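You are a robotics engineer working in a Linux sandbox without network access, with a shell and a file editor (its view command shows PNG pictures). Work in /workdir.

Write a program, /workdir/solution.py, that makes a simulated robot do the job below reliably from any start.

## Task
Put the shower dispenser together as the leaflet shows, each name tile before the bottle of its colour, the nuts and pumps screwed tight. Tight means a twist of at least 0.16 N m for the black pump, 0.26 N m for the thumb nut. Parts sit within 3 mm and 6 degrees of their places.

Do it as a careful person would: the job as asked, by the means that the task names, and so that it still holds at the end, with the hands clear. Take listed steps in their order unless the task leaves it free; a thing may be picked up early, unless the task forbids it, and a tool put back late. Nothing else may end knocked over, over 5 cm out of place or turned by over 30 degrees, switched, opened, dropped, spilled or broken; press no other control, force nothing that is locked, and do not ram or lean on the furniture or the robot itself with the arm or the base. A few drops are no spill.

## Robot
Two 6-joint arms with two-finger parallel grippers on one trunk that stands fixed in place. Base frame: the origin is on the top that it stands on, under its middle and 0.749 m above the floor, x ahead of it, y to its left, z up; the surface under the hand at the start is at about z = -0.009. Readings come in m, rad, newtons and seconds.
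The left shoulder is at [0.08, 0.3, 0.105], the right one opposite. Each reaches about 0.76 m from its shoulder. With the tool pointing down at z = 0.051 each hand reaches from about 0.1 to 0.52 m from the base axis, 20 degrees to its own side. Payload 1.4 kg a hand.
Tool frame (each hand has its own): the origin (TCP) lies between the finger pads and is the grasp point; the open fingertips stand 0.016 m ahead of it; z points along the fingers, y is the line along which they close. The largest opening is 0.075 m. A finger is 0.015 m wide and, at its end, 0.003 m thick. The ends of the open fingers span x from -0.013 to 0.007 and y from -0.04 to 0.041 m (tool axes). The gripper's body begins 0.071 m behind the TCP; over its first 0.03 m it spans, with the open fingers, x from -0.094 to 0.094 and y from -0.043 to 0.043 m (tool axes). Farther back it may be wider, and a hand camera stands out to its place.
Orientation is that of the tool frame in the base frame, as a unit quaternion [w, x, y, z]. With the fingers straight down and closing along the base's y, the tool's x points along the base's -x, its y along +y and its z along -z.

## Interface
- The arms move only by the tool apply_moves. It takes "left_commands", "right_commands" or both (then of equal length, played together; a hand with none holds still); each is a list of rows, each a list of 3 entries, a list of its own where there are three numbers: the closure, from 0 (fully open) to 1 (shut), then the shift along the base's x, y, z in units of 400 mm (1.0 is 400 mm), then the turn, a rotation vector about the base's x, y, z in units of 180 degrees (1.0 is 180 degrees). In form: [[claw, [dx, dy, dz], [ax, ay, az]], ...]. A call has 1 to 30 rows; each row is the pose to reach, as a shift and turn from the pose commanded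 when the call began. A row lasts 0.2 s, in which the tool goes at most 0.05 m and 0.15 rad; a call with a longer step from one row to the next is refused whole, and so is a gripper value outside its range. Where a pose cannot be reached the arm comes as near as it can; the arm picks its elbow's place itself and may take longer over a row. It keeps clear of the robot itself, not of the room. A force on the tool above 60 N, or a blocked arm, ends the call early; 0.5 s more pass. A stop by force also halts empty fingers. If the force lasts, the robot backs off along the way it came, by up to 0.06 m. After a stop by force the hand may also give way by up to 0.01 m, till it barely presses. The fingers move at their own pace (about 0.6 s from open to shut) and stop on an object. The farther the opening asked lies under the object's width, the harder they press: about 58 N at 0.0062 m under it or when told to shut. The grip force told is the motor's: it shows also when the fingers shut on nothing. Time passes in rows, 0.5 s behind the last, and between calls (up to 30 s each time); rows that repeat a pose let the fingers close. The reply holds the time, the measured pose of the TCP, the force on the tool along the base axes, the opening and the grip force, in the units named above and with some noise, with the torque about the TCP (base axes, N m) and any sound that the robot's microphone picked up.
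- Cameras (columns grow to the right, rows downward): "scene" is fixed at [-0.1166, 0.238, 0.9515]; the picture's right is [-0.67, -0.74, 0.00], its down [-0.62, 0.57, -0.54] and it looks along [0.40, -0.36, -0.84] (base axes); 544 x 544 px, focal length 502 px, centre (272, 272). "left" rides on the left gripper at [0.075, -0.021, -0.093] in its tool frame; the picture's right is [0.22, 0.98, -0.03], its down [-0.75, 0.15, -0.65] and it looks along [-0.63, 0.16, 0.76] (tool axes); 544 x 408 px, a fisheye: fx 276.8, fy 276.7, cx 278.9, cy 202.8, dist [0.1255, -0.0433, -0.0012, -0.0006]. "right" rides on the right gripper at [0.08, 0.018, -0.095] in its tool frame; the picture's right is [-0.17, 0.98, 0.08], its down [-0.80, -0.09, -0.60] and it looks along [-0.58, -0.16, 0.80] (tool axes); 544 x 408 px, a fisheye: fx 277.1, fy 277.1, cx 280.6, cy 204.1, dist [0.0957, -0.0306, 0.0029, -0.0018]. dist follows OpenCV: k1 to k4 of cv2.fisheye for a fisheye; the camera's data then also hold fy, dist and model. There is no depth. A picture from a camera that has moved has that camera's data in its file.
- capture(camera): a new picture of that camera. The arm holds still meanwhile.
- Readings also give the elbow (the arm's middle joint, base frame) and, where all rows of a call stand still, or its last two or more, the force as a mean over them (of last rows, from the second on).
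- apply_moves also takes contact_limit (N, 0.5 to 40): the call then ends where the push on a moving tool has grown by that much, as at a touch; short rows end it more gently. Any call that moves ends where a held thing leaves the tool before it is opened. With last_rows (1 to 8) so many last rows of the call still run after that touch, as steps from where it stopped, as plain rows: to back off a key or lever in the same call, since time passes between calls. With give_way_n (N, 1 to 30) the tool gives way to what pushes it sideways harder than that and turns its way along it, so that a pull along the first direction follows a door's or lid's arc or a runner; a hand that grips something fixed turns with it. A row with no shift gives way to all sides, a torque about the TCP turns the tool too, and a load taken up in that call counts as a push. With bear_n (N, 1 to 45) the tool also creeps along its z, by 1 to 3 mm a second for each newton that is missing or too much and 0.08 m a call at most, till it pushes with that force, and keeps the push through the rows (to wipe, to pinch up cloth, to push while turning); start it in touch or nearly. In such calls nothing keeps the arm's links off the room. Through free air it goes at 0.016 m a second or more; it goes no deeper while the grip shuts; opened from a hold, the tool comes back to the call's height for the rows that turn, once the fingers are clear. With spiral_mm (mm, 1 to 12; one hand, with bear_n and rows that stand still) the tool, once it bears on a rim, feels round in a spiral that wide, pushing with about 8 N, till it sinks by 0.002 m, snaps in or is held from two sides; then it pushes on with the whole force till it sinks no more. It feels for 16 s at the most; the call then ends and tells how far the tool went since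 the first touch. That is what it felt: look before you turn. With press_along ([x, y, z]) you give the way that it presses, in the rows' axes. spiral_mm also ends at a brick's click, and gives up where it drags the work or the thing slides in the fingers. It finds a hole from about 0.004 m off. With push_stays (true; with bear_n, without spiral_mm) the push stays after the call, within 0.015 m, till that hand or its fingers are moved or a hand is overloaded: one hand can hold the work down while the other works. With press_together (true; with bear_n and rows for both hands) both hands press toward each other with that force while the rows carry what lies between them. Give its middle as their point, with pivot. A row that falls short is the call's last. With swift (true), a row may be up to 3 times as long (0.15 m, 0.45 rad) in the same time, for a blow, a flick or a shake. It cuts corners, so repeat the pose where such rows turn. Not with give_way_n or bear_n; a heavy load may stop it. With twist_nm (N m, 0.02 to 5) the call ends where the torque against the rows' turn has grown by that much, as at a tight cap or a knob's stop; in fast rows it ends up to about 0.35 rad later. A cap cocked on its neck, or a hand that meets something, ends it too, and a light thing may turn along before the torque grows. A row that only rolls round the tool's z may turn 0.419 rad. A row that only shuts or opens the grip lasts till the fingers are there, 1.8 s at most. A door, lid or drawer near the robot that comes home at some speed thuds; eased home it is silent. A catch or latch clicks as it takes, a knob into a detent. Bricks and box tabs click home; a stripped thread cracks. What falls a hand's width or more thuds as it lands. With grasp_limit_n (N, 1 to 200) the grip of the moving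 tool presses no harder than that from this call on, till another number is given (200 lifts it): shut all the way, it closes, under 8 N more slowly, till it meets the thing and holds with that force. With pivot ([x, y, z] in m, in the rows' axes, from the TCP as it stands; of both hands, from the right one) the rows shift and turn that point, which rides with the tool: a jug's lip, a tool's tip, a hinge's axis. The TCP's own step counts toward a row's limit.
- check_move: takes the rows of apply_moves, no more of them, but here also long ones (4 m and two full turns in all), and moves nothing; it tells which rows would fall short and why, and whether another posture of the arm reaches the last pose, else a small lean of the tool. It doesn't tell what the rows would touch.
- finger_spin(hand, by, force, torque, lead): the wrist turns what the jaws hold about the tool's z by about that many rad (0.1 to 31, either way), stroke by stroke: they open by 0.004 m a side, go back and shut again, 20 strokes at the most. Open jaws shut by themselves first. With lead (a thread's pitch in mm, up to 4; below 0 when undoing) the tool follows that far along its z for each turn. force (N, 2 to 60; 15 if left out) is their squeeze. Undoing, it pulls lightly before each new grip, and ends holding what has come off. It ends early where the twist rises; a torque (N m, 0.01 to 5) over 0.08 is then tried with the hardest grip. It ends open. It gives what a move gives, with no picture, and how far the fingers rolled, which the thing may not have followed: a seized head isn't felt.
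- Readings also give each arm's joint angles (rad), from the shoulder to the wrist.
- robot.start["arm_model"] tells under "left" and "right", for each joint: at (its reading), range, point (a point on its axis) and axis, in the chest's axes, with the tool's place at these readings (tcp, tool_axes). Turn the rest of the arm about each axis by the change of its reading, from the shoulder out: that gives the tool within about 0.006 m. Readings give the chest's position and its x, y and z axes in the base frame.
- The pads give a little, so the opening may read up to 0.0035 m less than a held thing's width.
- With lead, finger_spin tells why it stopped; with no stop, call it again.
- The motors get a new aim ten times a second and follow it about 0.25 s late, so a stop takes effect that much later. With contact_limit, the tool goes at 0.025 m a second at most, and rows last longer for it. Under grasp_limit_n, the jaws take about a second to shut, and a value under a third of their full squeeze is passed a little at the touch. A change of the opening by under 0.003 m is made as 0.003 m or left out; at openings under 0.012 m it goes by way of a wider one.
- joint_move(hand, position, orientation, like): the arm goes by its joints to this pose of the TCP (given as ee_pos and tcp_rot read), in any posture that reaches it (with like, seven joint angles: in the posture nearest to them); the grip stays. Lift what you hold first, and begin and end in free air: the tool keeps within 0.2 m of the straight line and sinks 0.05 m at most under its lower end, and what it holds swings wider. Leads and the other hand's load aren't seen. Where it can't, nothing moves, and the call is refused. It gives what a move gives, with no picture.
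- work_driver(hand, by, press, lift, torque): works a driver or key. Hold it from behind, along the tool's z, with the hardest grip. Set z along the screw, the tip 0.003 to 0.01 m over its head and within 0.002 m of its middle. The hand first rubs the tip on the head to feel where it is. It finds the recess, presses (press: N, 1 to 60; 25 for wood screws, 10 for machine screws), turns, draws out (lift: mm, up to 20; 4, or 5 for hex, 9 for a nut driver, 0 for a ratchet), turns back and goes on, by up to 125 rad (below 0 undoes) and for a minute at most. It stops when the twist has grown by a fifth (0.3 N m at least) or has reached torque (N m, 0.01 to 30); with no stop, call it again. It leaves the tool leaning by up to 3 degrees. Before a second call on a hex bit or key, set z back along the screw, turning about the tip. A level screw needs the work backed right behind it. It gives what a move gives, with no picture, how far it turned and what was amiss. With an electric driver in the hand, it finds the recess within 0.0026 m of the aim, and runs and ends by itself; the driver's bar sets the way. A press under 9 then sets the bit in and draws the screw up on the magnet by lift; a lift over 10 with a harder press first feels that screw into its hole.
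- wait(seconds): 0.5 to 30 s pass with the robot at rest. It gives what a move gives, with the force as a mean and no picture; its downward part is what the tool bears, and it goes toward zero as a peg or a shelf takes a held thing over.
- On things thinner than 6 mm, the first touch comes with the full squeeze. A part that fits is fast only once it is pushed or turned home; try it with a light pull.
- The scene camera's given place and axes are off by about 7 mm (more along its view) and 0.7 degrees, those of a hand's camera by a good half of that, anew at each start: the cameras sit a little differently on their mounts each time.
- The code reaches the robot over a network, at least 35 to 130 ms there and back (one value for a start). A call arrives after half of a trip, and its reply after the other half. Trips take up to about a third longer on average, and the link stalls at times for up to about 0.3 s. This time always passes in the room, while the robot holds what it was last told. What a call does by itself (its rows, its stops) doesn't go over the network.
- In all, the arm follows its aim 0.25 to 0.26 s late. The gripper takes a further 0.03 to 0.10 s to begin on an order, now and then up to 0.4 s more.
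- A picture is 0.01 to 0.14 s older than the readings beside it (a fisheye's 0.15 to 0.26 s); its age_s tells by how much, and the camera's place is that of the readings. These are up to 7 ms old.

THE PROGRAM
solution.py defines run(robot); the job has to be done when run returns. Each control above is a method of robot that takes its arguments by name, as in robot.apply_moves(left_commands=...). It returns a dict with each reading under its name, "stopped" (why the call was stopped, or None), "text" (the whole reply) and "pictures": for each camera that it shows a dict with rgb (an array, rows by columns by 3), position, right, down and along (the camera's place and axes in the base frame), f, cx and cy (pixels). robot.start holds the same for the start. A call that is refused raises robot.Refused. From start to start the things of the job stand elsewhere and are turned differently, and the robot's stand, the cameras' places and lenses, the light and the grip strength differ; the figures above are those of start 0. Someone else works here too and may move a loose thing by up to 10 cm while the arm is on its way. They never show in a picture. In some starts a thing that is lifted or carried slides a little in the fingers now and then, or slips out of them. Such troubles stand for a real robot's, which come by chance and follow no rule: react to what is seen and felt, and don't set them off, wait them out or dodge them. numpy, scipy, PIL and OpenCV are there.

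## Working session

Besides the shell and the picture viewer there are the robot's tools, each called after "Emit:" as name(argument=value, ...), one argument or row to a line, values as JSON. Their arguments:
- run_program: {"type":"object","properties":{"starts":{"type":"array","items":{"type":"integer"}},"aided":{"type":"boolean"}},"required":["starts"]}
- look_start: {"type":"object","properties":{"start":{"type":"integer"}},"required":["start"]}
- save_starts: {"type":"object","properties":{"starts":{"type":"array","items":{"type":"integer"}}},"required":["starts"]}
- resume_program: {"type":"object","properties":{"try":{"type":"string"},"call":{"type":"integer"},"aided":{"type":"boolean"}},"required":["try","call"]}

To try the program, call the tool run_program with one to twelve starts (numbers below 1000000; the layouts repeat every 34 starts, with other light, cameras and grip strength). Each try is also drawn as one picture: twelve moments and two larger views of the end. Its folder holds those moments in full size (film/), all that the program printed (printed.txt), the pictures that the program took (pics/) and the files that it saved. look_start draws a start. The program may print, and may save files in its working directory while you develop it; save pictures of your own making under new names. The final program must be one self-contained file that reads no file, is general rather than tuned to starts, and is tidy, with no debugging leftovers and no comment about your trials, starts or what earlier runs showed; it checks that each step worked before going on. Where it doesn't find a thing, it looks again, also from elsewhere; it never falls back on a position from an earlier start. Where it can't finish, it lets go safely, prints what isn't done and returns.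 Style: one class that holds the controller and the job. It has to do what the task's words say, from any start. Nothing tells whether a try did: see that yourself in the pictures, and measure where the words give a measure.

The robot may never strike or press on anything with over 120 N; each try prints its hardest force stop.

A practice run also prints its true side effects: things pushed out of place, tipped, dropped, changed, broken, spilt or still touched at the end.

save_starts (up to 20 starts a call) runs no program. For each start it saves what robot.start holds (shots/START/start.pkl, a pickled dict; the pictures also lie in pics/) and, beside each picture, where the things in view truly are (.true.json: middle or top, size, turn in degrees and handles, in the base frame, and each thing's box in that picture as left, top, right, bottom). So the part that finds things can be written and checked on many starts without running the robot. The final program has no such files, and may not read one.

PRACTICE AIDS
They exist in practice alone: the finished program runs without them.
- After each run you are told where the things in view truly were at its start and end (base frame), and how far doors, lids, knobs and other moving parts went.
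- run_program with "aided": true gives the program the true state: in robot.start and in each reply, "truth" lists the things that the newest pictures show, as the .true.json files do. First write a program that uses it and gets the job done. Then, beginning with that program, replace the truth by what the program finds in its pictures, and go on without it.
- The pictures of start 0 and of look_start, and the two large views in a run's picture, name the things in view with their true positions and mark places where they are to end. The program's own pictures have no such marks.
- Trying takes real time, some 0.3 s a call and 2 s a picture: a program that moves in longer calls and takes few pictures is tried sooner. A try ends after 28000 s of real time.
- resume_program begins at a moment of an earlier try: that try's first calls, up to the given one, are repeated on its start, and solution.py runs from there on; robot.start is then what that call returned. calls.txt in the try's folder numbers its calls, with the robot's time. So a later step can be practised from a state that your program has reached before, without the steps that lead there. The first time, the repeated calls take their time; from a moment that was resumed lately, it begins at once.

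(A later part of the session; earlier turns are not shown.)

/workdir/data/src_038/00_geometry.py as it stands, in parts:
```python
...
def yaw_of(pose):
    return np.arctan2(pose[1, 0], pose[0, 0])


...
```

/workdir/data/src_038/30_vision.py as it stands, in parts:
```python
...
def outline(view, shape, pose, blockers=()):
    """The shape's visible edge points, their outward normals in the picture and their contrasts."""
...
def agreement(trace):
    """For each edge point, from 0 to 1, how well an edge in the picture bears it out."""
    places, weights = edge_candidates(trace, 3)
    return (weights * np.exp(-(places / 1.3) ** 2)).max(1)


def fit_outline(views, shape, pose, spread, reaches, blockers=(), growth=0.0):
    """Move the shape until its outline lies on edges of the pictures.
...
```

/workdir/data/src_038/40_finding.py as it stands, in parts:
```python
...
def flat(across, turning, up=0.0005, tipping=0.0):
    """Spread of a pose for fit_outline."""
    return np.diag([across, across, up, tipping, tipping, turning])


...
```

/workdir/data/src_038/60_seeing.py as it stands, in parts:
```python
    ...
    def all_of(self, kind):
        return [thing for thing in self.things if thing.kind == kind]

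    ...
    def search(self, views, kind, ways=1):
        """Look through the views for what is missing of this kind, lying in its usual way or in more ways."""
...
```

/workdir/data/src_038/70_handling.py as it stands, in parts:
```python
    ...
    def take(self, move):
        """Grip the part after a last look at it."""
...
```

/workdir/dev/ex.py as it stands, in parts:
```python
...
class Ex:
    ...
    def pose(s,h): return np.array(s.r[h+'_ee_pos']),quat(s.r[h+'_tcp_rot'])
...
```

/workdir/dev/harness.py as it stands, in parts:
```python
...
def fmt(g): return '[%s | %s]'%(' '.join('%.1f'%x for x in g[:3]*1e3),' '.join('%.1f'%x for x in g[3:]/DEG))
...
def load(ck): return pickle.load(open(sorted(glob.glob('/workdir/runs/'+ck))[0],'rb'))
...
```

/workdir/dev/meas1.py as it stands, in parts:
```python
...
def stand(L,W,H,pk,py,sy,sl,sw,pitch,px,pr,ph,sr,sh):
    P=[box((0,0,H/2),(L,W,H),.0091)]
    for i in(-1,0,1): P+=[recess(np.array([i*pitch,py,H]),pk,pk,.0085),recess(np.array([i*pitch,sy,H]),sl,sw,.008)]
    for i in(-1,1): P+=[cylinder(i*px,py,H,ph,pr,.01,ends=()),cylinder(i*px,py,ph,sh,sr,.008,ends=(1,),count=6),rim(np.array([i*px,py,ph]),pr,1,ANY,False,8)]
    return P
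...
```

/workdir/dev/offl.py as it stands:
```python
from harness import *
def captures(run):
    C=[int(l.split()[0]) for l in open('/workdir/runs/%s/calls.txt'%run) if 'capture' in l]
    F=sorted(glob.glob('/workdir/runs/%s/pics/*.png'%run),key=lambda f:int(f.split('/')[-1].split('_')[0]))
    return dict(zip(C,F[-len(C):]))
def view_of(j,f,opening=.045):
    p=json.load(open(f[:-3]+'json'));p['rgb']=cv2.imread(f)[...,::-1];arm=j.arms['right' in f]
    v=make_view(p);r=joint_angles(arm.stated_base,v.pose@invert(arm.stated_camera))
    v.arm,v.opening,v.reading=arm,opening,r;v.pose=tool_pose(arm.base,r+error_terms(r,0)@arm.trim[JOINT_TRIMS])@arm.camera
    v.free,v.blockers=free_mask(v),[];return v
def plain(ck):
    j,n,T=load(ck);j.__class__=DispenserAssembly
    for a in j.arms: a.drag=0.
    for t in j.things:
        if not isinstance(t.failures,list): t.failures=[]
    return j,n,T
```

View /workdir/v/a.jpg

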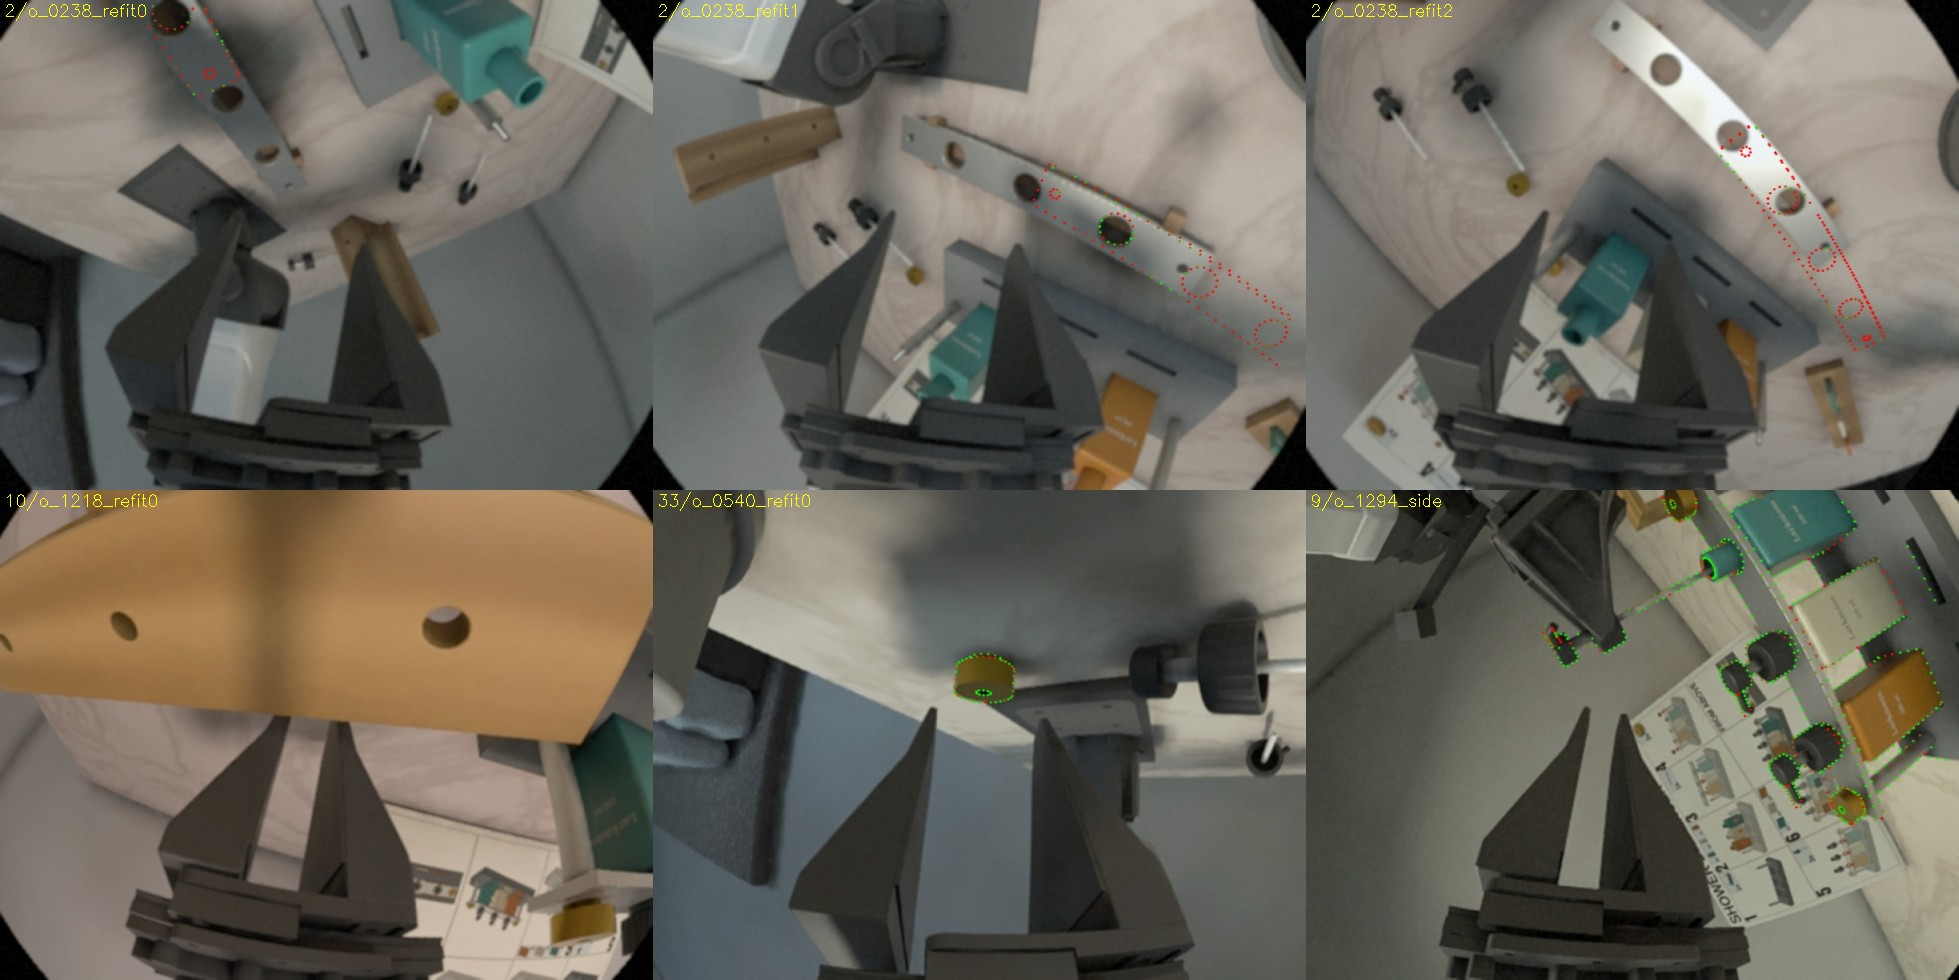

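```bash
cd /workdir
cat > dev/t_x.py <<'E'
from offl import *
j,n,T=plain('038_start2/ck_0238_search*');V=j.extra
k,_,_=plain('038_start2/ck_*stock*');bar=k.all_of('bar')[0]
print([t for t in T.values() if t['name'] in('locking bar','dispenser stand')],j.scale,bar.pose[:3,3])
ims=[]
for v in V:
    f=fit_outline([v],bar.shape,bar.pose,flat(.006,.1,.003,.005),(.008,.005,.003,.002),j.things);print(v.arm.name,v.reading.round(2),'%.2f'%f.share,f.count,fmt(gap(bar.pose,f.pose)))
f=fit_outline(V,bar.shape,bar.pose,flat(.006,.1,.003,.005),(.008,.005,.003,.002),j.things);print(f.share)
for v in V:
    im=gam(cv2.resize(np.ascontiguousarray(v.rgb[...,::-1]),None,fx=1.2,fy=1.2));t=outline(v,bar.shape,f.pose,j.things)
    for p,a in zip(t.pixels,agreement(t)): cv2.circle(im,tuple(np.round((1.2*p+.1)*4).astype(int)),4,(0,int(255*a),int(255*(1-a))),-1,cv2.LINE_AA,2)
    ims.append(im)
cv2.imwrite('../v/a.jpg',np.hstack(ims))
E
cd dev && python t_x.py; grep -h STOCK ../runs/038*/log.txt | cut -c1-150; cat ../src/35_calibration.py ../src/40_finding.py
```

```text
[{'name': 'locking bar', 'centre': [0.168, -0.168, 0.016], 'size': [0.278, 0.036, 0.006], 'yaw': 85.0, 'tilt': 0, 'foot_top_z': [0.013, 0.019]}, {'name': 'dispenser stand', 'centre': [0.306, -0.095, 0.061], 'size': [0.288, 0.106, 0.125], 'yaw': -88.0, 'tilt': 0, 'foot_top_z': [-0.002, 0.123]}] 0.9577653280538444 [ 0.164 -0.167  0.014]
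left [-1.39  0.4   1.22  0.93  0.01  0.96] 0.66 132 [2.6 -0.4 1.0 | -0.2 0.1 0.1]
left [-1.2   0.26  1.63  0.6   0.32 -1.01] 0.64 170 [0.5 -0.3 0.7 | -0.1 0.1 0.1]
left [-1.15  0.75  0.68  1.32  0.14 -1.43] 0.85 166 [-1.5 1.8 -2.7 | 0.3 -0.0 -0.0]
0.43284716716291377
117 t296 STOCK s=1.013 cpu 56 [2 1 0] stand: 7 pump holder: 6 tile holder: 7 bar: 7 bottle: 8 7 7 tile: 8 8 7 pump: 7 7 6 nut: 6 6
117 t276 STOCK s=1.079 cpu 74 [2 1 0] stand: 11 pump holder: 10 tile holder: 12 bar: 12 bottle: 12 12 13 tile: 12 13 12 pump: 10 11 11 nut: 12 11
112 t272 STOCK s=0.990 cpu 56 [2 1 0] stand: 2 pump holder: 4 tile holder: 1 bar: 2 bottle: 2 1 4 tile: 1 0 1 pump: 4 4 6 nut: 4 4
119 t297 STOCK s=0.979 cpu 57 [2 1 0] stand: 12 pump holder: 13 tile holder: 10 bar: 11 bottle: 12 12 11 tile: 11 11 11 pump: 13 13 12 nut: 13 11
119 t277 STOCK s=1.002 cpu 59 [2 1 0] stand: 14 pump holder: 14 tile holder: 12 bar: 13 bottle: 13 13 13 tile: 12 13 12 pump: 13 13 14 nut: 14 14
112 t280 STOCK s=0.940 cpu 59 [2 1 0] stand: 2 pump holder: 2 tile holder: 2 bar: 1 bottle: 2 2 2 tile: 2 2 3 pump: 2 1 2 nut: 2 1
118 t284 STOCK s=0.958 cpu 56 [2 1 0] stand: 4 pump holder: 2 tile holder: 4 bar: 4 bottle: 4 4 5 tile: 5 4 4 pump: 3 2 3 nut: 4 4
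118 t297 STOCK s=1.025 cpu 57 [2 1 0] stand: 4 pump holder: 5 tile holder: 3 bar: 4 bottle: 3 3 3 tile: 3 3 3 pump: 6 5 4 nut: 4 5
120 t307 STOCK s=1.016 cpu 58 [2 1 0] stand: 4 pump holder: 4 tile holder: 4 bar: 3 bottle: 4 5 3 tile: 4 4 5 pump: 3 5 4 nut: 3 4
118 t290 STOCK s=1.004 cpu 56 [2 1 0] stand: 5 pump holder: 5 tile holder: 6 bar: 4 bottle: 6 8 6 tile: 6 6 6 pump: 7 5 4 nut: 6 3
112 t261 STOCK s=1.009 cpu 56 [2 1 0] stand: 4 pump holder: 6 tile holder: 2 bar: 5 bottle: 2 2 3 tile: 2 2 1 pump: 7 6 6 nut: 4 7
117 t284 STOCK s=0.973 cpu 57 [2 1 0] stand: 1 pump holder: 1 tile holder: 2 bar: 1 bottle: 2 1 2 tile: 2 2 2 pump: 1 2 1 nut: 2 1
# ---------------------------------------------------------------- calibration

CELL = 0.002
MAP_X, MAP_Y = np.arange(-0.2, 0.8, CELL), np.arange(-0.92, 0.92, CELL)


def map_pixels(view, height):
    """Where each cell of the table map, raised to the given height, lies in the picture."""
    x, y = np.meshgrid(MAP_X[::4] + 1.5 * CELL, MAP_Y[::4] + 1.5 * CELL, indexing="ij")
    points = np.stack([x, y, np.full_like(x, height)], -1)
    ray = view.pose[:3, 3] - points
    layers = np.dstack([project(view, points), length(ray) / ray[..., 2]]).astype(np.float32)
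    layers = cv2.resize(layers, (len(MAP_Y), len(MAP_X)))
    pixels = np.ascontiguousarray(layers[..., :2])
    return pixels, sample(view.free, pixels, cv2.INTER_NEAREST) * (layers[..., 2] < 2.2)


def table_pattern(view):
    """The faint pattern of the table as seen from above, and where a whole patch of it shows."""
    pixels, seen = map_pixels(view, 0)
    grey = sample(np.log(cv2.cvtColor(view.rgb, cv2.COLOR_RGB2GRAY).astype(np.float32) + 8), pixels)
    detail = cv2.GaussianBlur(grey, (0, 0), 0.7) - cv2.GaussianBlur(grey, (0, 0), 3)
    usable = cv2.erode(seen * (np.abs(detail) < 0.11), np.ones((27, 27), np.uint8))
    return np.clip(128 + 1000 * detail, 0, 255).astype(np.uint8), usable[::12, ::12].copy()


def patch_offset(patch, window):
    """How far from the window's middle the patch fits, or None if that isn't clear."""
    scores = cv2.matchTemplate(window, patch, cv2.TM_CCOEFF_NORMED)
    _, best, _, (column, row) = cv2.minMaxLoc(scores)
    near = scores[row - 1:row + 2, column - 1:column + 2]
    if best < 0.7 or near.shape != (3, 3):
        return None
    mixed = (near[0, 2] + near[2, 0] - near[0, 0] - near[2, 2]) / 4
    sharpness = np.array([[3 * best - near[:, 1].sum(), mixed], [mixed, 3 * best - near[1].sum()]])
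    if np.linalg.eigvalsh(sharpness)[0] < 0.04:
        return None
    fine = np.linalg.solve(sharpness, [near[2, 1] - near[0, 1], near[1, 2] - near[1, 0]]) / 2
    return fine + [row, column] - len(scores) // 2


def match_table(views, reach):
    """Rows of two view numbers and the rays by which both see one spot of the table."""
    patterns, usable = zip(*(table_pattern(view) for view in views))
    usable = np.array(usable)
    eyes = np.array([view.pose[:3, 3] for view in views])
    matches = []
    for i, j in np.argwhere(usable[:, 4:-4, 4:-4].sum(0) > 1) + 4:
        spot = np.array([MAP_X[12 * i], MAP_Y[12 * j], 0])
        first, *others = sorted(np.flatnonzero(usable[:, i, j]), key=lambda n: length(eyes[n] - spot))
        patch, window = (np.s_[12 * i - r:12 * i + r + 1, 12 * j - r:12 * j + r + 1] for r in (12, 12 + reach))
        for other in others:
            offset = patch_offset(patterns[first][patch], patterns[other][window])
            if offset is not None:
                matches.append(np.r_[first, other, unit(spot - eyes[first]) @ views[first].pose[:3, :3],
                                     unit(spot + np.r_[CELL * offset, 0] - eyes[other]) @ views[other].pose[:3, :3]])
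    return np.array(matches).reshape(-1, 8)


def match_equations(poses, matches, tolerance):
    """Normal equations of the matches for a shift and turn of each camera."""
    first, second = matches[:, :2].T.astype(int)
    ray, seen = (np.einsum("nij,nj->ni", poses[n, :3, :3], r)
                 for n, r in ((first, matches[:, 2:5]), (second, matches[:, 5:])))
    ray /= ray[:, 2:]
    lever = -ray * poses[first, 2, 3:]
    baseline = poses[first, :3, 3] - poses[second, :3, 3]
    aside = unit(np.cross(seen, baseline))
    axes = np.stack([aside, np.cross(seen, aside)], 1)
    expected = unit(baseline + lever)[:, None]
    miss = dot(axes, expected)
    by_spot = (axes - miss[..., None] * expected) / length(baseline + lever)[:, None, None]
    by_eye = by_spot - dot(by_spot, ray[:, None])[..., None] * Z
    rows = np.concatenate([by_eye, np.cross(lever[:, None], by_eye), -by_spot, np.cross(axes, seen[:, None]),
                           miss[..., None]], -1)
    rows *= (1 / tolerance / (2 + np.cumsum(miss ** 2, 1) / tolerance ** 2))[..., None]
    size = 6 * len(poses) + 1
    index = np.c_[6 * first[:, None] + np.arange(6), 6 * second[:, None] + np.arange(6), np.full(len(first), size - 1)]
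    normal = np.bincount((index[:, :, None] * size + index[:, None]).ravel(),
                         (rows.swapaxes(1, 2) @ rows).ravel(), size ** 2).reshape(size, size)
    return normal[:-1, :-1], normal[:-1, -1]


def set_trim(arm, trim):
    arm.trim = trim
    arm.base = nudge(arm.stated_base, trim[BASE_TRIMS])
    arm.camera = nudge(arm.stated_camera, trim[CAMERA_TRIMS])


def read_joints(reply, name, side):
    swing, shoulder, _, elbow, pitch, yaw, roll = reply[name + "_joint angles"]
    return np.array([-side * swing, shoulder, elbow, pitch, side * (np.pi / 2 - yaw), -side * roll])


def make_arm(start, name, side):
    base = shift(0.06, 0.3 * side, 0.105)
    reading = read_joints(start, name, side)
    arm = Record(name=name, side=side, stated_base=base, reading=reading, command=reading, heading=0.0, closure=0.0,
                 stated_camera=invert(tool_pose(base, reading)) @ make_view(start["pictures"][name]).pose,
                 drag=0.0, trail=[], part=None, grasp=None, width=0.0)
    set_trim(arm, TRIM_MEAN)
    return arm


def calibrate(arms, views, reaches):
    """Set the arms' trims and the views' poses so that all views agree on the table's pattern."""
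    count = 6 * len(views)
    mean = np.r_[np.zeros(count), TRIM_MEAN, TRIM_MEAN]
    spread = np.r_[np.full(count, 0.07 * DEG), TRIM_SPREAD, TRIM_SPREAD]
    trims = dict(zip((arm.name for arm in arms), np.arange(count, len(mean)).reshape(2, -1)))
    state = np.r_[mean[:count], arms[0].trim, arms[1].trim]
    for reach in reaches:
        matches = match_table(views, reach)
        for tolerance in np.geomspace(0.002 * reach, 0.001 + 0.0001 * reach, 6 + reach // 5):
            effect = np.zeros((count, len(state)))
            for arm in arms:
                set_trim(arm, state[trims[arm.name]])
            for n, view in enumerate(views):
                arm, own = view.arm, np.s_[6 * n:6 * n + 6]
                q = view.reading + view.terms @ arm.trim[JOINT_TRIMS] + state[own]
                tool = tool_pose(arm.base, q)
                view.pose = tool @ arm.camera
                by_base = np.eye(6)
                by_base[:3, 3:] = np.cross(view.pose[:3, 3] - arm.base[:3, 3], np.eye(3))
                effect[own, own] = jacobian(arm.base, q, view.pose[:3, 3])
                effect[own, trims[arm.name]] = np.c_[effect[own, own] @ view.terms,
                                                     np.kron(np.eye(2), tool[:3, :3]), by_base]
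            normal, slope = match_equations(np.array([view.pose for view in views]), matches, tolerance)
            state = state - np.linalg.solve(effect.T @ normal @ effect + np.diag(spread ** -2),
                                            effect.T @ slope + (state - mean) / spread ** 2)
        for view in views:
            view.free = free_mask(view)
    return len(matches)
# ---------------------------------------------------------------- finding things

def flat(across, turning, up=0.0005, tipping=0.0):
    """Spread of a pose for fit_outline."""
    return np.diag([across, across, up, tipping, tipping, turning])


def paint(mask, points, value):
    """Fill the points' hull in a mask of the table map."""
    cells = (points[:, 1::-1] - [MAP_Y[0], MAP_X[0]]) / CELL
    cv2.fillConvexPoly(mask, cv2.convexHull(cells.astype(np.int32)), value)


def bare_area(table, things):
    """A mask of the map: the table less what stands on it."""
    area = np.full((len(MAP_X), len(MAP_Y)), table is None, np.uint8)
    if table:
        paint(area, corners_of(table)[0], 1)
    for corners in itertools.chain(*map(corners_of, things)):
        if corners[:, 2].min() < 0.02 and corners[:, 2].max() > 0.0135:
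            paint(area, corners, 0)
    return cv2.erode(area, np.ones((5, 5), np.uint8))


def mosaic(views, height, blockers):
    """The detail of all views, laid over each other on the table map raised to the given height."""
    total = np.zeros((len(MAP_X), len(MAP_Y), 3), np.float32)
    count = np.zeros(total.shape[:2], np.float32)
    solids = [corners for thing in blockers for corners in corners_of(thing) if corners[:, 2].max() > height + 0.02]
    for view in views:
        pixels, seen = map_pixels(view, height)
        eye = view.pose[:3, 3]
        for corners in solids:
            drop = np.clip(eye[2] - corners[:, 2:], 0.05, eye[2] - height)
            paint(seen, eye + (corners - eye) * (eye[2] - height) / drop, 0)
        detail = np.log(view.rgb + np.float32(15))
        detail -= cv2.blur(detail, (31, 31))
        cv2.accumulate(sample(detail, pixels), total, seen)
        count += seen
    return total / (count[..., None] + 1)


def peaks_of(scores, count):
    """Rows and columns of the highest scores that lie apart."""
    for _ in range(count):
        cell = cv2.minMaxLoc(scores)[3]
        cv2.circle(scores, cell, 10, 0, -1)
        yield cell[::-1]


def plan_view(shape, rest):
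    """Height of the resting shape's main outline from above, and its points, directions and contrasts."""
    above = Record(pose=shift(0.01, 0.02, 20) @ turn("x", np.pi), focal=1, centre=1, bend=[1], free=np.ones((3, 3)),
                   blockers=[])
    trace = outline(above, shape, rest)
    points = apply(rest, trace.points)
    level = np.abs(points[:, 2] - points[:, 2:]) < 0.009
    chosen = np.flatnonzero(level[level.sum(1).argmax()])
    chosen = chosen[np.linspace(0, len(chosen) - 1, min(len(chosen), 60)).astype(int)]
    directions = np.arctan2(-trace.normals[chosen, 1], trace.normals[chosen, 0])
    return points[chosen, 2].mean(), points[chosen], directions, trace.contrast[chosen]


def likely_poses(views, shape, rest, yaws, area, blockers, count):
    """The poses on the table, within the area (a mask of the map), that fit the pictures best."""
    height, points, directions, contrasts = plan_view(shape, rest)
    detail = mosaic(views, height, blockers)
    along_x, along_y = (cv2.Sobel(detail, -1, dx, 1 - dx, scale=0.25) for dx in (0, 1))
    rows, columns = np.nonzero(area)
    top, bottom, left, right = rows.min(), rows.max() + 1, columns.min(), columns.max() + 1
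    pad = int(length(points).max() / CELL) + 2

    @functools.cache
    def response(sector, contrast):
        cosine, sine = math.cos(sector * np.pi / 8), math.sin(sector * np.pi / 8)
        across, along = cosine * along_x + sine * along_y, cosine * along_y - sine * along_x
        if any(contrast):
            across, along = (cv2.transform(slope, -np.array([contrast])) for slope in (across, along))
        else:
            across, along = (np.sqrt(cv2.transform(slope ** 2, np.ones((1, 3)))) for slope in (across, along))
        strength = cv2.dilate(np.maximum(across - np.abs(along), 0), None) ** 2
        return np.pad((255 * strength / (strength + 0.07 ** 2)).astype(np.uint8), pad)

    best = np.zeros((bottom - top, right - left), np.float32)
    best_yaw = np.zeros_like(best)
    sides = (directions * 2 / np.pi).round().astype(int) % 4
    for yaw in np.arange(*yaws, 2.5 / pad):
        cells = (apply(turn("z", yaw), points)[:, :2] / CELL).round().astype(int) + pad
        sectors = ((directions + yaw) * 8 / np.pi).round() % np.where(contrasts.any(1), 16, 8)
        sums = [np.full(best.shape, 1 + 40 * n, np.uint16) for n in np.bincount(sides)]
        for (i, j), side, sector, contrast in zip(cells, sides, sectors, contrasts):
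            sums[side] += response(sector, tuple(contrast))[top + i:bottom + i, left + j:right + j]
        score = np.prod(sums, 0, np.float32)
        best_yaw[score > best] = yaw
        np.maximum(best, score, out=best)
    best *= area[top:bottom, left:right]
    return [shift(MAP_X[top + i], MAP_Y[left + j]) @ turn("z", float(best_yaw[i, j])) @ rest
            for i, j in peaks_of(best, count)]


def poses_by_darkness(views, shape, rest, yaws, area, blockers, count):
    """The like for a black thing: its first solid lies on one of the darkest spots, and all turns are tried."""
    darkness = -cv2.GaussianBlur(mosaic(views, rest[2, 3], blockers).max(-1), (0, 0), 3) * area
    for i, j in peaks_of(darkness, count):
        poses = shift(MAP_X[i], MAP_Y[j]) @ turn("z", np.arange(*yaws, 0.26)) @ rest @ shift(*-shape.solids[0, :3])
        near = best_views(views, Record(shape=shape, pose=poses[0]), blockers, 5)
        yield max((fit_outline(near, shape, pose, flat(0.004, 0.15, 0.003, 0.1), (0.008, 0.005), blockers)
                   for pose in poses), key=lambda fit: fit.share).pose


def best_views(views, thing, blockers, count=7):
    """The views that show most of the thing from nearby."""
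    points = apply(thing.pose, thing.shape.edges[::9, :3])
    worth = [in_sight(v, points, blockers).mean() / length(v.pose[:3, 3] - centre_of(thing)) for v in views]
    return [views[n] for n in np.argsort(worth)[::-1][:count] if worth[n]]


def fit_leaflet(views, table, blockers):
    """The best fit of the leaflet, which stands in the far half of the table."""
    guesses = [make_thing("leaflet", table.pose @ shift(x, y, 0.007) @ turn("x", LEAFLET_SLOPE))
               for x, y in zip(*grid(np.linspace(-0.18, 0.18, 7), (0.1, 0.15, 0.2, 0.25)))]
    return max((fit_outline(best_views(views, guess, blockers), guess.shape, guess.pose, flat(0.04, 0.15, 0.002, 0.005),
                            (0.06, 0.04, 0.03, 0.02, 0.01, 0.006), blockers, 0.05) for guess in guesses),
               key=lambda fit: fit.share)


def best_roll(views, thing, blockers):
    """The thing's pose, turned about its own axis to where it fits the views best."""
    poses = thing.pose @ turn("z", np.arange(0, 360, 12) * DEG)
    return max(poses, key=lambda pose: sum((agreement(outline(v, thing.shape, pose, blockers)) - 0.25).sum()
                                           for v in views))


def colours_at(views, points, blockers):
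    seen = [sample(view.rgb, project(view, points))[in_sight(view, points, blockers)] for view in views]
    return np.vstack(seen + [(0, 0, 0)]) + 3.0


def name_up(views, tile, blockers):
    """The pose of a tile that lies flat, turned round if its lettering is not in its upper half."""
    stripes = np.linspace((-0.7, 1, 0), (0.7, 1, 0), 9) + np.outer((0.26, 0.5, 0.74), Z)[:, None]
    low, middle, high = (colours_at(views, apply(tile.pose, s * tile.shape.high), blockers).mean() for s in stripes)
    turned = abs(low - middle) > abs(high - middle)
    return tile.pose @ shift(z=tile.shape.high[2] * turned) @ turn("y", np.pi * turned)


def redness_at(views, points, blockers):
    """A number that is high for orange, near zero for cream and low for teal."""
    red, green, _ = colours_at(views, points, blockers).T
    return np.median(np.log(red / green))


def redness_of(views, thing, blockers):
    points = thing.shape.centre + np.array([(-0.4, 0, 0.2), (0, 0, 0.25), (0.4, 0, 0.2)]) * thing.shape.high
    return redness_at(views, apply(thing.pose, points), blockers)


def colour_order(views, leaflet, blockers):
    """For teal, cream and orange, the place (0 to 2 from the left) that step 2 of the leaflet gives it."""
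    spots = apply(leaflet.pose, LEAFLET_BOTTLES * leaflet.shape.high)
    return np.argsort([redness_at(views, spot[None], blockers) for spot in spots])
```

View /workdir/v/a.jpg

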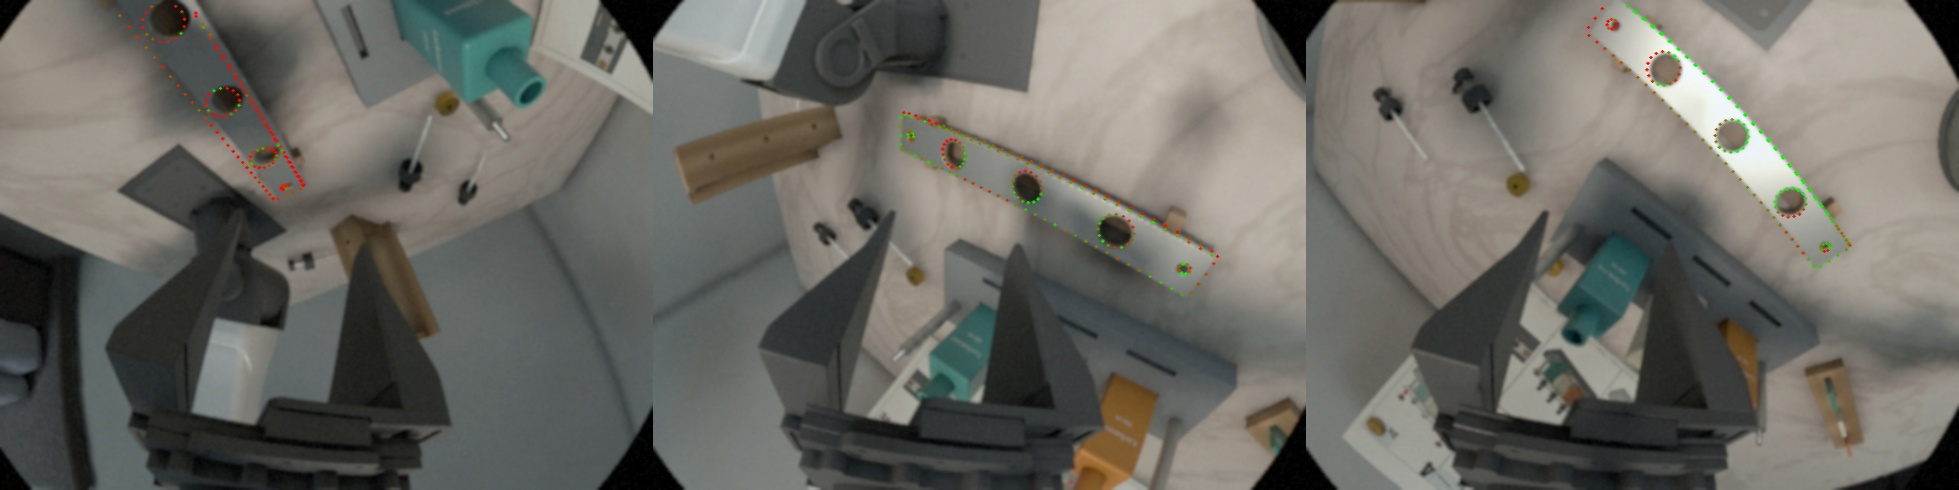

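```bash
cd /workdir && grep -l crack runs/03*/log.txt; cat > dev/t_x.py <<'E'
import sys,re,glob,numpy as np,collections
np.set_printoptions(precision=1,suppress=True,linewidth=200)
Zs=[];H=collections.defaultdict(list);R=collections.defaultdict(list);S=collections.defaultdict(list)
for f in sorted(glob.glob('/workdir/runs/03[78]_start*/log.txt')):
    prev='';z=None;lastR=None
    for l in open(f):
        m=re.search(r'STOCK s=([\d.]+)',l)
        if m:s=float(m[1])
        m=re.search(r'TAKE (\w+) .* \[(.*?)\] ',l)
        if m:kind=m[1];z=float(m[2].split()[2])*1e3 if kind=='tile' and 'spot' not in l else None
        m=re.search(r'OVER kin (\S+) .*foot (\S+)',l)
        if m and z is not None: Zs.append((z,float(m[2])-16*s-float(m[1])));z=None
        m=re.search(r'settle \d+ .*-> \[(.*)\|',l)
        if m and 'OVER' in prev: H[kind].append((np.linalg.norm(np.array(m[1].split(),float)*[1,1,.5]),f.split('/')[-2][-2:]))
        m=re.search(r'stroke (\w+) (\S+) (RESISTED)?',l)
        if m:
            if m[3] and lastR is not None: R[m[1]].append(round((float(m[2])-lastR)*360))
            lastR=float(m[2]) if m[3] else None
        if 'TIGHT' in l:lastR=None
        m=re.search(r'refit3 (\w+) (\S+) .*true off (\d+)',l)
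        if m and 'refit3' in prev and prev.split()[0]==l.split()[0] and n==1: S[m[1]].append((float(m[2]),int(m[3])))
        n=n+1 if prev and prev.split()[0]==l.split()[0] and 'refit3' in prev else 1
        prev=l
print(np.array(sorted(Zs)).T)
for k in H: print(k,len(H[k]),np.percentile([h[0] for h in H[k]],[50,90]),[(round(float(a),1),b) for a,b in sorted(H[k]) if a>4 and b not in('t8',)])
print(dict(R))
for k in S: print(k,len(S[k]),sorted(S[k])[:14])
E
python dev/t_x.py; python - <<'E'
import json,glob,collections
c=collections.Counter()
for f in glob.glob('/workdir/shots/*/pics/*scene*.true.json'):
    d=json.load(open(f));d=d if isinstance(d,list) else d.get('things',d)
    for t in d:
        if 'nut' in t['name'] or 'tile' in t['name'] or 'bottle' in t['name']: c[t['name'].split()[-1],t.get('tilt')]+=1
print(c)
E
```

```text
[[-2.  -2.  -2.  -1.  -1.   0.   0.  -0.  -0.   1.   3.   3.   3.   4.   4.   4.   4.   4.   4.   4.   5.   5.   5.   5.   5.   5.   5.   5.   5.   5.   5.   5.   5.   5.   6.   6.   6.   6.   6.
   6.   6.   6.   7.   7.   7.   8.  10.  10. ]
 [-0.2  0.1  0.7 -1.3  0.5  0.6  0.8  2.1  7.3  6.4 -2.7 -0.   0.   0.4  0.9  1.8  2.3  2.3  2.3  2.5 -1.9 -1.8 -0.7 -0.6 -0.3 -0.1  0.2  0.2  0.2  0.9  1.2  1.3  1.4  1.8 -2.2 -2.  -1.4 -0.9 -0.6
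  -0.1  0.7  1.2 -2.4 -1.4 -1.3 -1.6 -3.9 -0.6]]
bottle 141 [0.8 1.9] []
bar 75 [0.8 1.5] []
nut 70 [0.7 1.3] []
pump 249 [0.9 2. ] [(5.6, '33')]
tile 233 [1.2 3.4] [(4.2, '16'), (4.3, 't2'), (4.3, '16'), (5.1, '16')]
{'pump': [4, 4, 4, 7, 7, 4, 7, 4, 4, 0, 4, 4, 7, 0, 4, 4, 4, 4, 4, 0, 0, 4, 4, 0, 0, 4, 4, 4, 4, 0, 4, 0, 7, 4, 4, 4, 0, 0, 0, 7, 4, 0, 4, 0, 4, 0], 'nut': [4, 11, 14, 4, 7, 7, 7, 4, 4, 11, 11, 11, 29, 68, 7, 4, 4, 83, 4, 18, 7, 11, 4, 7, 4, 11, 11]}
bottle 50 [(0.56, 3), (0.56, 10), (0.58, 1), (0.6, 2), (0.6, 5), (0.64, 4), (0.64, 7), (0.65, 5), (0.65, 7), (0.66, 1), (0.67, 2), (0.67, 8), (0.67, 11), (0.67, 12)]
bar 18 [(0.44, 5), (0.61, 2), (0.63, 5), (0.64, 3), (0.67, 2), (0.67, 2), (0.67, 11), (0.68, 10), (0.69, 2), (0.69, 2), (0.7, 4), (0.7, 6), (0.71, 3), (0.71, 4)]
nut 44 [(0.01, 67), (0.01, 79), (0.01, 94), (0.03, 112), (0.34, 12), (0.36, 6), (0.5, 2), (0.51, 5), (0.51, 6), (0.53, 0), (0.53, 4), (0.54, 6), (0.54, 11), (0.55, 4)]
pump 78 [(0.07, 79), (0.11, 46), (0.12, 41), (0.15, 32), (0.21, 17), (0.32, 8), (0.38, 5), (0.39, 5), (0.39, 10), (0.45, 1), (0.47, 11), (0.47, 11), (0.48, 1), (0.49, 12)]
tile 78 [(0.08, 47), (0.19, 18), (0.2, 12), (0.21, 11), (0.29, 229), (0.3, 27), (0.31, 2), (0.35, 213), (0.36, 252), (0.37, 12), (0.44, 13), (0.44, 314), (0.45, 5), (0.45, 325)]
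Counter({('bottle', 0): 117, ('tile', 0): 115, ('nut', 0): 76, ('holder', 0): 33})
```

```bash
cd /workdir && for s in 33 13; do awk '/TAKE pump/{p=1} p' runs/038_start$s/log.txt | grep "stand[12] \|stroke\|TAKE\|PECK\|take" | awk '/stand/{gsub(/\]/,"");y=$12;x=$6;if(y>0.6||y<-0.6)printf "[%s %s] ",$1,y;next} /stroke/{printf "S%s%s ",$5,($6=="RESISTED"?"R":"");next} /TAKE/{printf "\nTAKE %s ",$4;next} /take/{printf "(c%s l%s a%s) ",$7,$9,$NF;next} /PECK/{printf "P%s ",$7}'; echo; done
```

```text
TAKE pump [807 -1.1] [807 0.7] P1 P2 (c6.1 l-36 a108) S0.30 (c6.0 l-70 a108) S0.59 (c8.0 l-60 a72) [885 -1.3] S0.79 (c7.0 l-36 a96) S1.05 (c6.2 l-60 a108) S1.35 (c6.7 l-60 a96) S1.61 (c6.5 l-36 a132) S1.84R (c8.0 l-70 a84) [933 -2.0] S1.84R [945 1.1] 
TAKE pump P1 [995 0.8] [1004 0.8] [1013 0.7] [1022 0.7] P6 (c5.5 l-60 a120) S0.33 (c5.3 l-48 a132) S0.69 (c5.5 l-60 a132) S1.06 (c5.7 l-60 a120) S1.39 (c5.9 l-48 a132) S1.75 (c6.1 l-48 a132) S1.81R (c6.2 l-48 a120) S1.83R [1112 -0.8] 
TAKE pump P1 P1 (c5.6 l-36 a132) S0.37 (c7.7 l-70 a84) S0.60 (c5.7 l-36 a120) [1184 -1.1] S0.93 (c7.0 l-48 a132) S1.29 (c7.6 l-60 a84) S1.52 (c6.3 l-36 a120) [1215 -1.2] S1.83R (c15.2 l-48 a36) S1.84R [1238 -0.8] 
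TAKE tile P1 
TAKE tile P1 
TAKE tile 
TAKE tile P1 

TAKE pump 
TAKE pump [1036 0.7] P1 P3 (c6.0 l-60 a108) S0.30 (c7.7 l-70 a84) S0.52 (c8.0 l-60 a72) S0.72 (c6.6 l-70 a96) S0.98 (c6.6 l-48 a120) [1127 -1.5] S1.31 (c6.2 l-36 a132) [1138 -0.7] S1.67 (c8.7 l-36 a84) S1.90 (c6.5 l-36 a120) S2.23 (c8.0 l-70 a84) S2.25R (c7.9 l-70 a84) [1191 -4.4] S2.26R [1211 -4.6] 
TAKE pump 
TAKE pump P1 P3 (c5.6 l-70 a120) S0.33 (c5.4 l-60 a120) S0.66 (c5.5 l-60 a120) S0.99 (c6.1 l-36 a120) S1.32 (c6.0 l-60 a120) S1.65 (c6.2 l-60 a120) S1.98 (c6.6 l-36 a120) S2.26R (c6.2 l-60 a120) [1377 -1.2] S2.26R 
TAKE pump 
TAKE pump P1 P6 (c5.9 l-48 a108) S0.30 (c7.0 l-70 a96) S0.56 (c6.0 l-48 a108) S0.86 (c6.9 l-70 a108) S1.15 (c6.3 l-48 a108) [1553 0.7] S1.45 (c12.1 l-70 a48) S1.58 (c6.5 l-48 a120) [1577 -0.8] S1.91 (c7.0 l-60 a108) S2.21 (c6.9 l-60 a108) S2.26R (c7.3 l-60 a96) [1608 -1.0] S2.26R 
TAKE tile P1 
TAKE tile P1 
TAKE tile [1728 0.7] P1 
```

```bash
cd /workdir && ls runs/028*/ | grep -v "^o_\|^ck_" | head -20; cat > dev/t_x.py <<'E'
from offl import *
for r in sorted(glob.glob('/workdir/runs/038_start*')):
    out=[];y0=None
    for f in sorted(glob.glob(r+'/ck_*take.pkl')+glob.glob(r+'/ck_*end.pkl')):
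        j,n,T=pickle.load(open(f,'rb'));y=yaw_of(j.stand.pose)/DEG;y0=y0 or y
        out.append('%s%.0f'%(j.extra.part.kind[0] if j.extra else 'E',y-y0))
    print(r[-2:],' '.join(out))
E
cd dev; python t_x.py
```

```text
calls.txt
film
film.png
log.txt
pics
printed.txt
solution.py
t1 b0 b0 b-0 b-0 n-0 n-0 n-0 p-0 p-0 p-1 p-1 p-1 p-1 t-1 t-1 t-1 t-1 E-1 t-1
10 b0 b-0 b-0 b0 n0 n-1 p1 p-1 p-1 p-1 p-1 t-1 t-1 t-1 E-1
11 b0 b0 b-0 b0 b-0 n0 n-0 p-0 p-0 p-1 p-1 t-1 t-1 t-1 E-1
12 b0 b-0 b-0 b0 n-0 n-0 n0 p-0 p0 p-0 p-0 t-0 t-0 t0 t0 t0 t0 t-0 E-0
13 b0 b0 b0 b0 n0 n-1 n-1 p0 p0 p-9 p-9 p-15 p-15 t-18 t-18 t-19 E-18
16 b0 b0 b-0 b-0 n0 n-0 n-0 p-0 p-1 p-3 p-3 t-3 t-3 t-3 E-3
t2 b0 b-0 b-0 b-0 n0 n-1 p-2 p-2 p-10 t-14 t-14 t-14 E-14
33 b0 b0 b0 b0 b0 n0 n-1 n-1 p-6 p-13 p-15 t-18 t-18 t-18 t-18 E-18
t5 b0 b-0 b-0 b-0 n0 n-0 n-0 p0 p-0 p-1 p-0 p-1 t0 t-0 t-1 E-0
t6 b0 b0 b0 b0 n0 n-0 p-1 p-0 p-0 p-0 p-0 t-1 t-1 t-1 t-1 t-1 E-1
t8 b0 b0 b-0 b-0 n-0 n-0 p1 p-2 p-7 p-7 t-7 t-7 t-7 t-7 t-6 E-6
t9 b0 b-0 b0 b0 n-0 n-0 p-0 p0 p0 p0 p-0 t-0 t-0 t-0 t-0 t-0 t-0 t-0 E-0
```

```bash
cd /workdir && cat dev/ed.py && cat dev/t_plan.py && (cd dev && python t_plan.py $(seq 0 33) > ../data/plan_038.txt 2>&1 &) ; sleep 1; cat dev/worlds.py; cat src/00_geometry.py | head -30
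```

```text
def sub(f,a,b):
    f='/workdir/src/'+f+'.py' if '/' not in f else f
    s=open(f).read();assert s.count(a)==1,(f,a,s.count(a));open(f,'w').write(s.replace(a,b))
def meth(f,name,new):
    """replace a method or function by new text"""
    import re
    f='/workdir/src/'+f+'.py' if '/' not in f else f
    s=open(f).read();m=re.search(r'^( *)def %s\('%name,s,re.M);assert m,name
    e=re.search(r'^ {0,%d}\S'%len(m.group(1)),s[m.end():].split('\n',1)[1],re.M)
    end=len(s) if not e else s.index('\n',m.end())+1+e.start()
    old=s[m.start():end];tail=old[len(old.rstrip('\n')):]
    open(f,'w').write(s[:m.start()]+(new.strip('\n')+tail if new else '')+s[end:])
from worlds import *
def why(j,part,seat):
    G,W,L=grips_of(part,j.scale)
    return ''.join(' %s %s%s'%(nm,pose[:2,3].round(2),[round(float((j.access(a,part,pose@G,W,rise)+L).min()),0) for a in j.arms]) for nm,pose,rise in(('take',part.pose,LIFT),('fit',j.stand.pose@seat,rise_of(part,j.scale))))
if __name__=='__main__':
  for n in map(int,sys.argv[1:]):
    j,T=world(n);o='%2d'%n;t0=time.time();W=''
    for k in SEATS:
        o+=' |'+k[:3]
        for it in range(8):
            if not j.choices(k): break
            m=min((j.plan(p,s) for p,s in j.choices(k)),key=lambda m:m.cost)
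            o+=' %s%.0f%s'%(m.arm.name[0],m.cost,'*'*(m.spot is not None))
            if m.cost>25: W+='\n     '+k+why(j,m.part,[s for p,s in j.choices(k) if p is m.part][0])
            if m.spot is None or np.isinf(m.cost):
                o+='/%.0f'%(np.arccos(min(1,m.seat[2,2]))/DEG)*int(m.seat[2,2]<.9999)+'f'*int(m.width<.01);m.part.seat=upright(m.seat);j.set_stand(j.stand.pose)
                if k in THREADS: s=j.plan_stroke(m.part);o+='(%.0f)'%s.cost
            else: m.part.pose=m.spot
    print(o,'%.0fs'%(time.time()-t0),W,flush=True)
from harness import *
def path(n,tag='stock'):
    n={7:41}.get(n,n)
    F=sorted(glob.glob('/workdir/runs/0[23][129]_start%d/ck_*%s*'%(n,tag)));return F[-1] if F else None
def fresh(j):
    for a in j.arms:
        a.drag=0.;a.trail=[]
    fx=robot_fixtures(j.arms);T=[]
    for t in j.things:
        if t.kind=='robot': continue
        if t.kind in STOCK or t.kind=='bar rest': t.shape=make_thing(t.kind,None,j.scale).shape
        for k,v in vars(make_thing(t.kind,None)).items():
            if not hasattr(t,k): setattr(t,k,v)
        t.failures=[];T.append(t)
    j.things=fx+T
    return j
class Quiet:
    n=0;clock=0;T={}
    def log(s,*a): pass
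def world(n,tag='stock'):
    j,_,T=pickle.load(open(path(n,tag),'rb'));j.__class__=DispenserAssembly;fresh(j)
    for a in j.arms: a.q=PARKED.copy();a.tool=tool_pose(a.base,a.q)
    return j,list(T.values())
if __name__=='__main__':
    for n in range(34):
        j,T=world(n);H=[t for t in T if 'pump holder' in t['name']][0];S=invert(shift(*H['centre'][:2],H['foot_top_z'][0])@turn('z',H['yaw']*DEG))
        print(n,'H%d'%H['tilt'],' '.join('(%.0f %.0f z%.0f-%.0f t%d)'%(*apply(S,np.array([t['centre']]))[0,:2]*1e3,*(np.array(t['foot_top_z'])-H['foot_top_z'][0])*1e3,t['tilt']) for t in T if 'black pump' in t['name']))
"""Assemble the shower dispenser with two soft arms and their hand cameras.

The arms first look over the table and calibrate their joints and cameras on its
pattern. Parts are found and followed by fitting their outlines to the pictures.
Each part is then taken, carried and fitted in the order of the leaflet: bottles,
locking bar, thumb nuts, pumps, name tiles.

Poses are 4 x 4 matrices in the base frame, with z counted from the table's top;
units are m, rad, N and s.
"""
import contextlib
import functools
import itertools
import math
from types import SimpleNamespace as Record

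import cv2
import numpy as np
from scipy.sparse.csgraph import dijkstra
from scipy.spatial.transform import Rotation

X, Y, Z = np.eye(3)
DEG = np.pi / 180


# ---------------------------------------------------------------- geometry

def length(v):
    return np.sqrt(np.sum(np.square(v), axis=-1))
```

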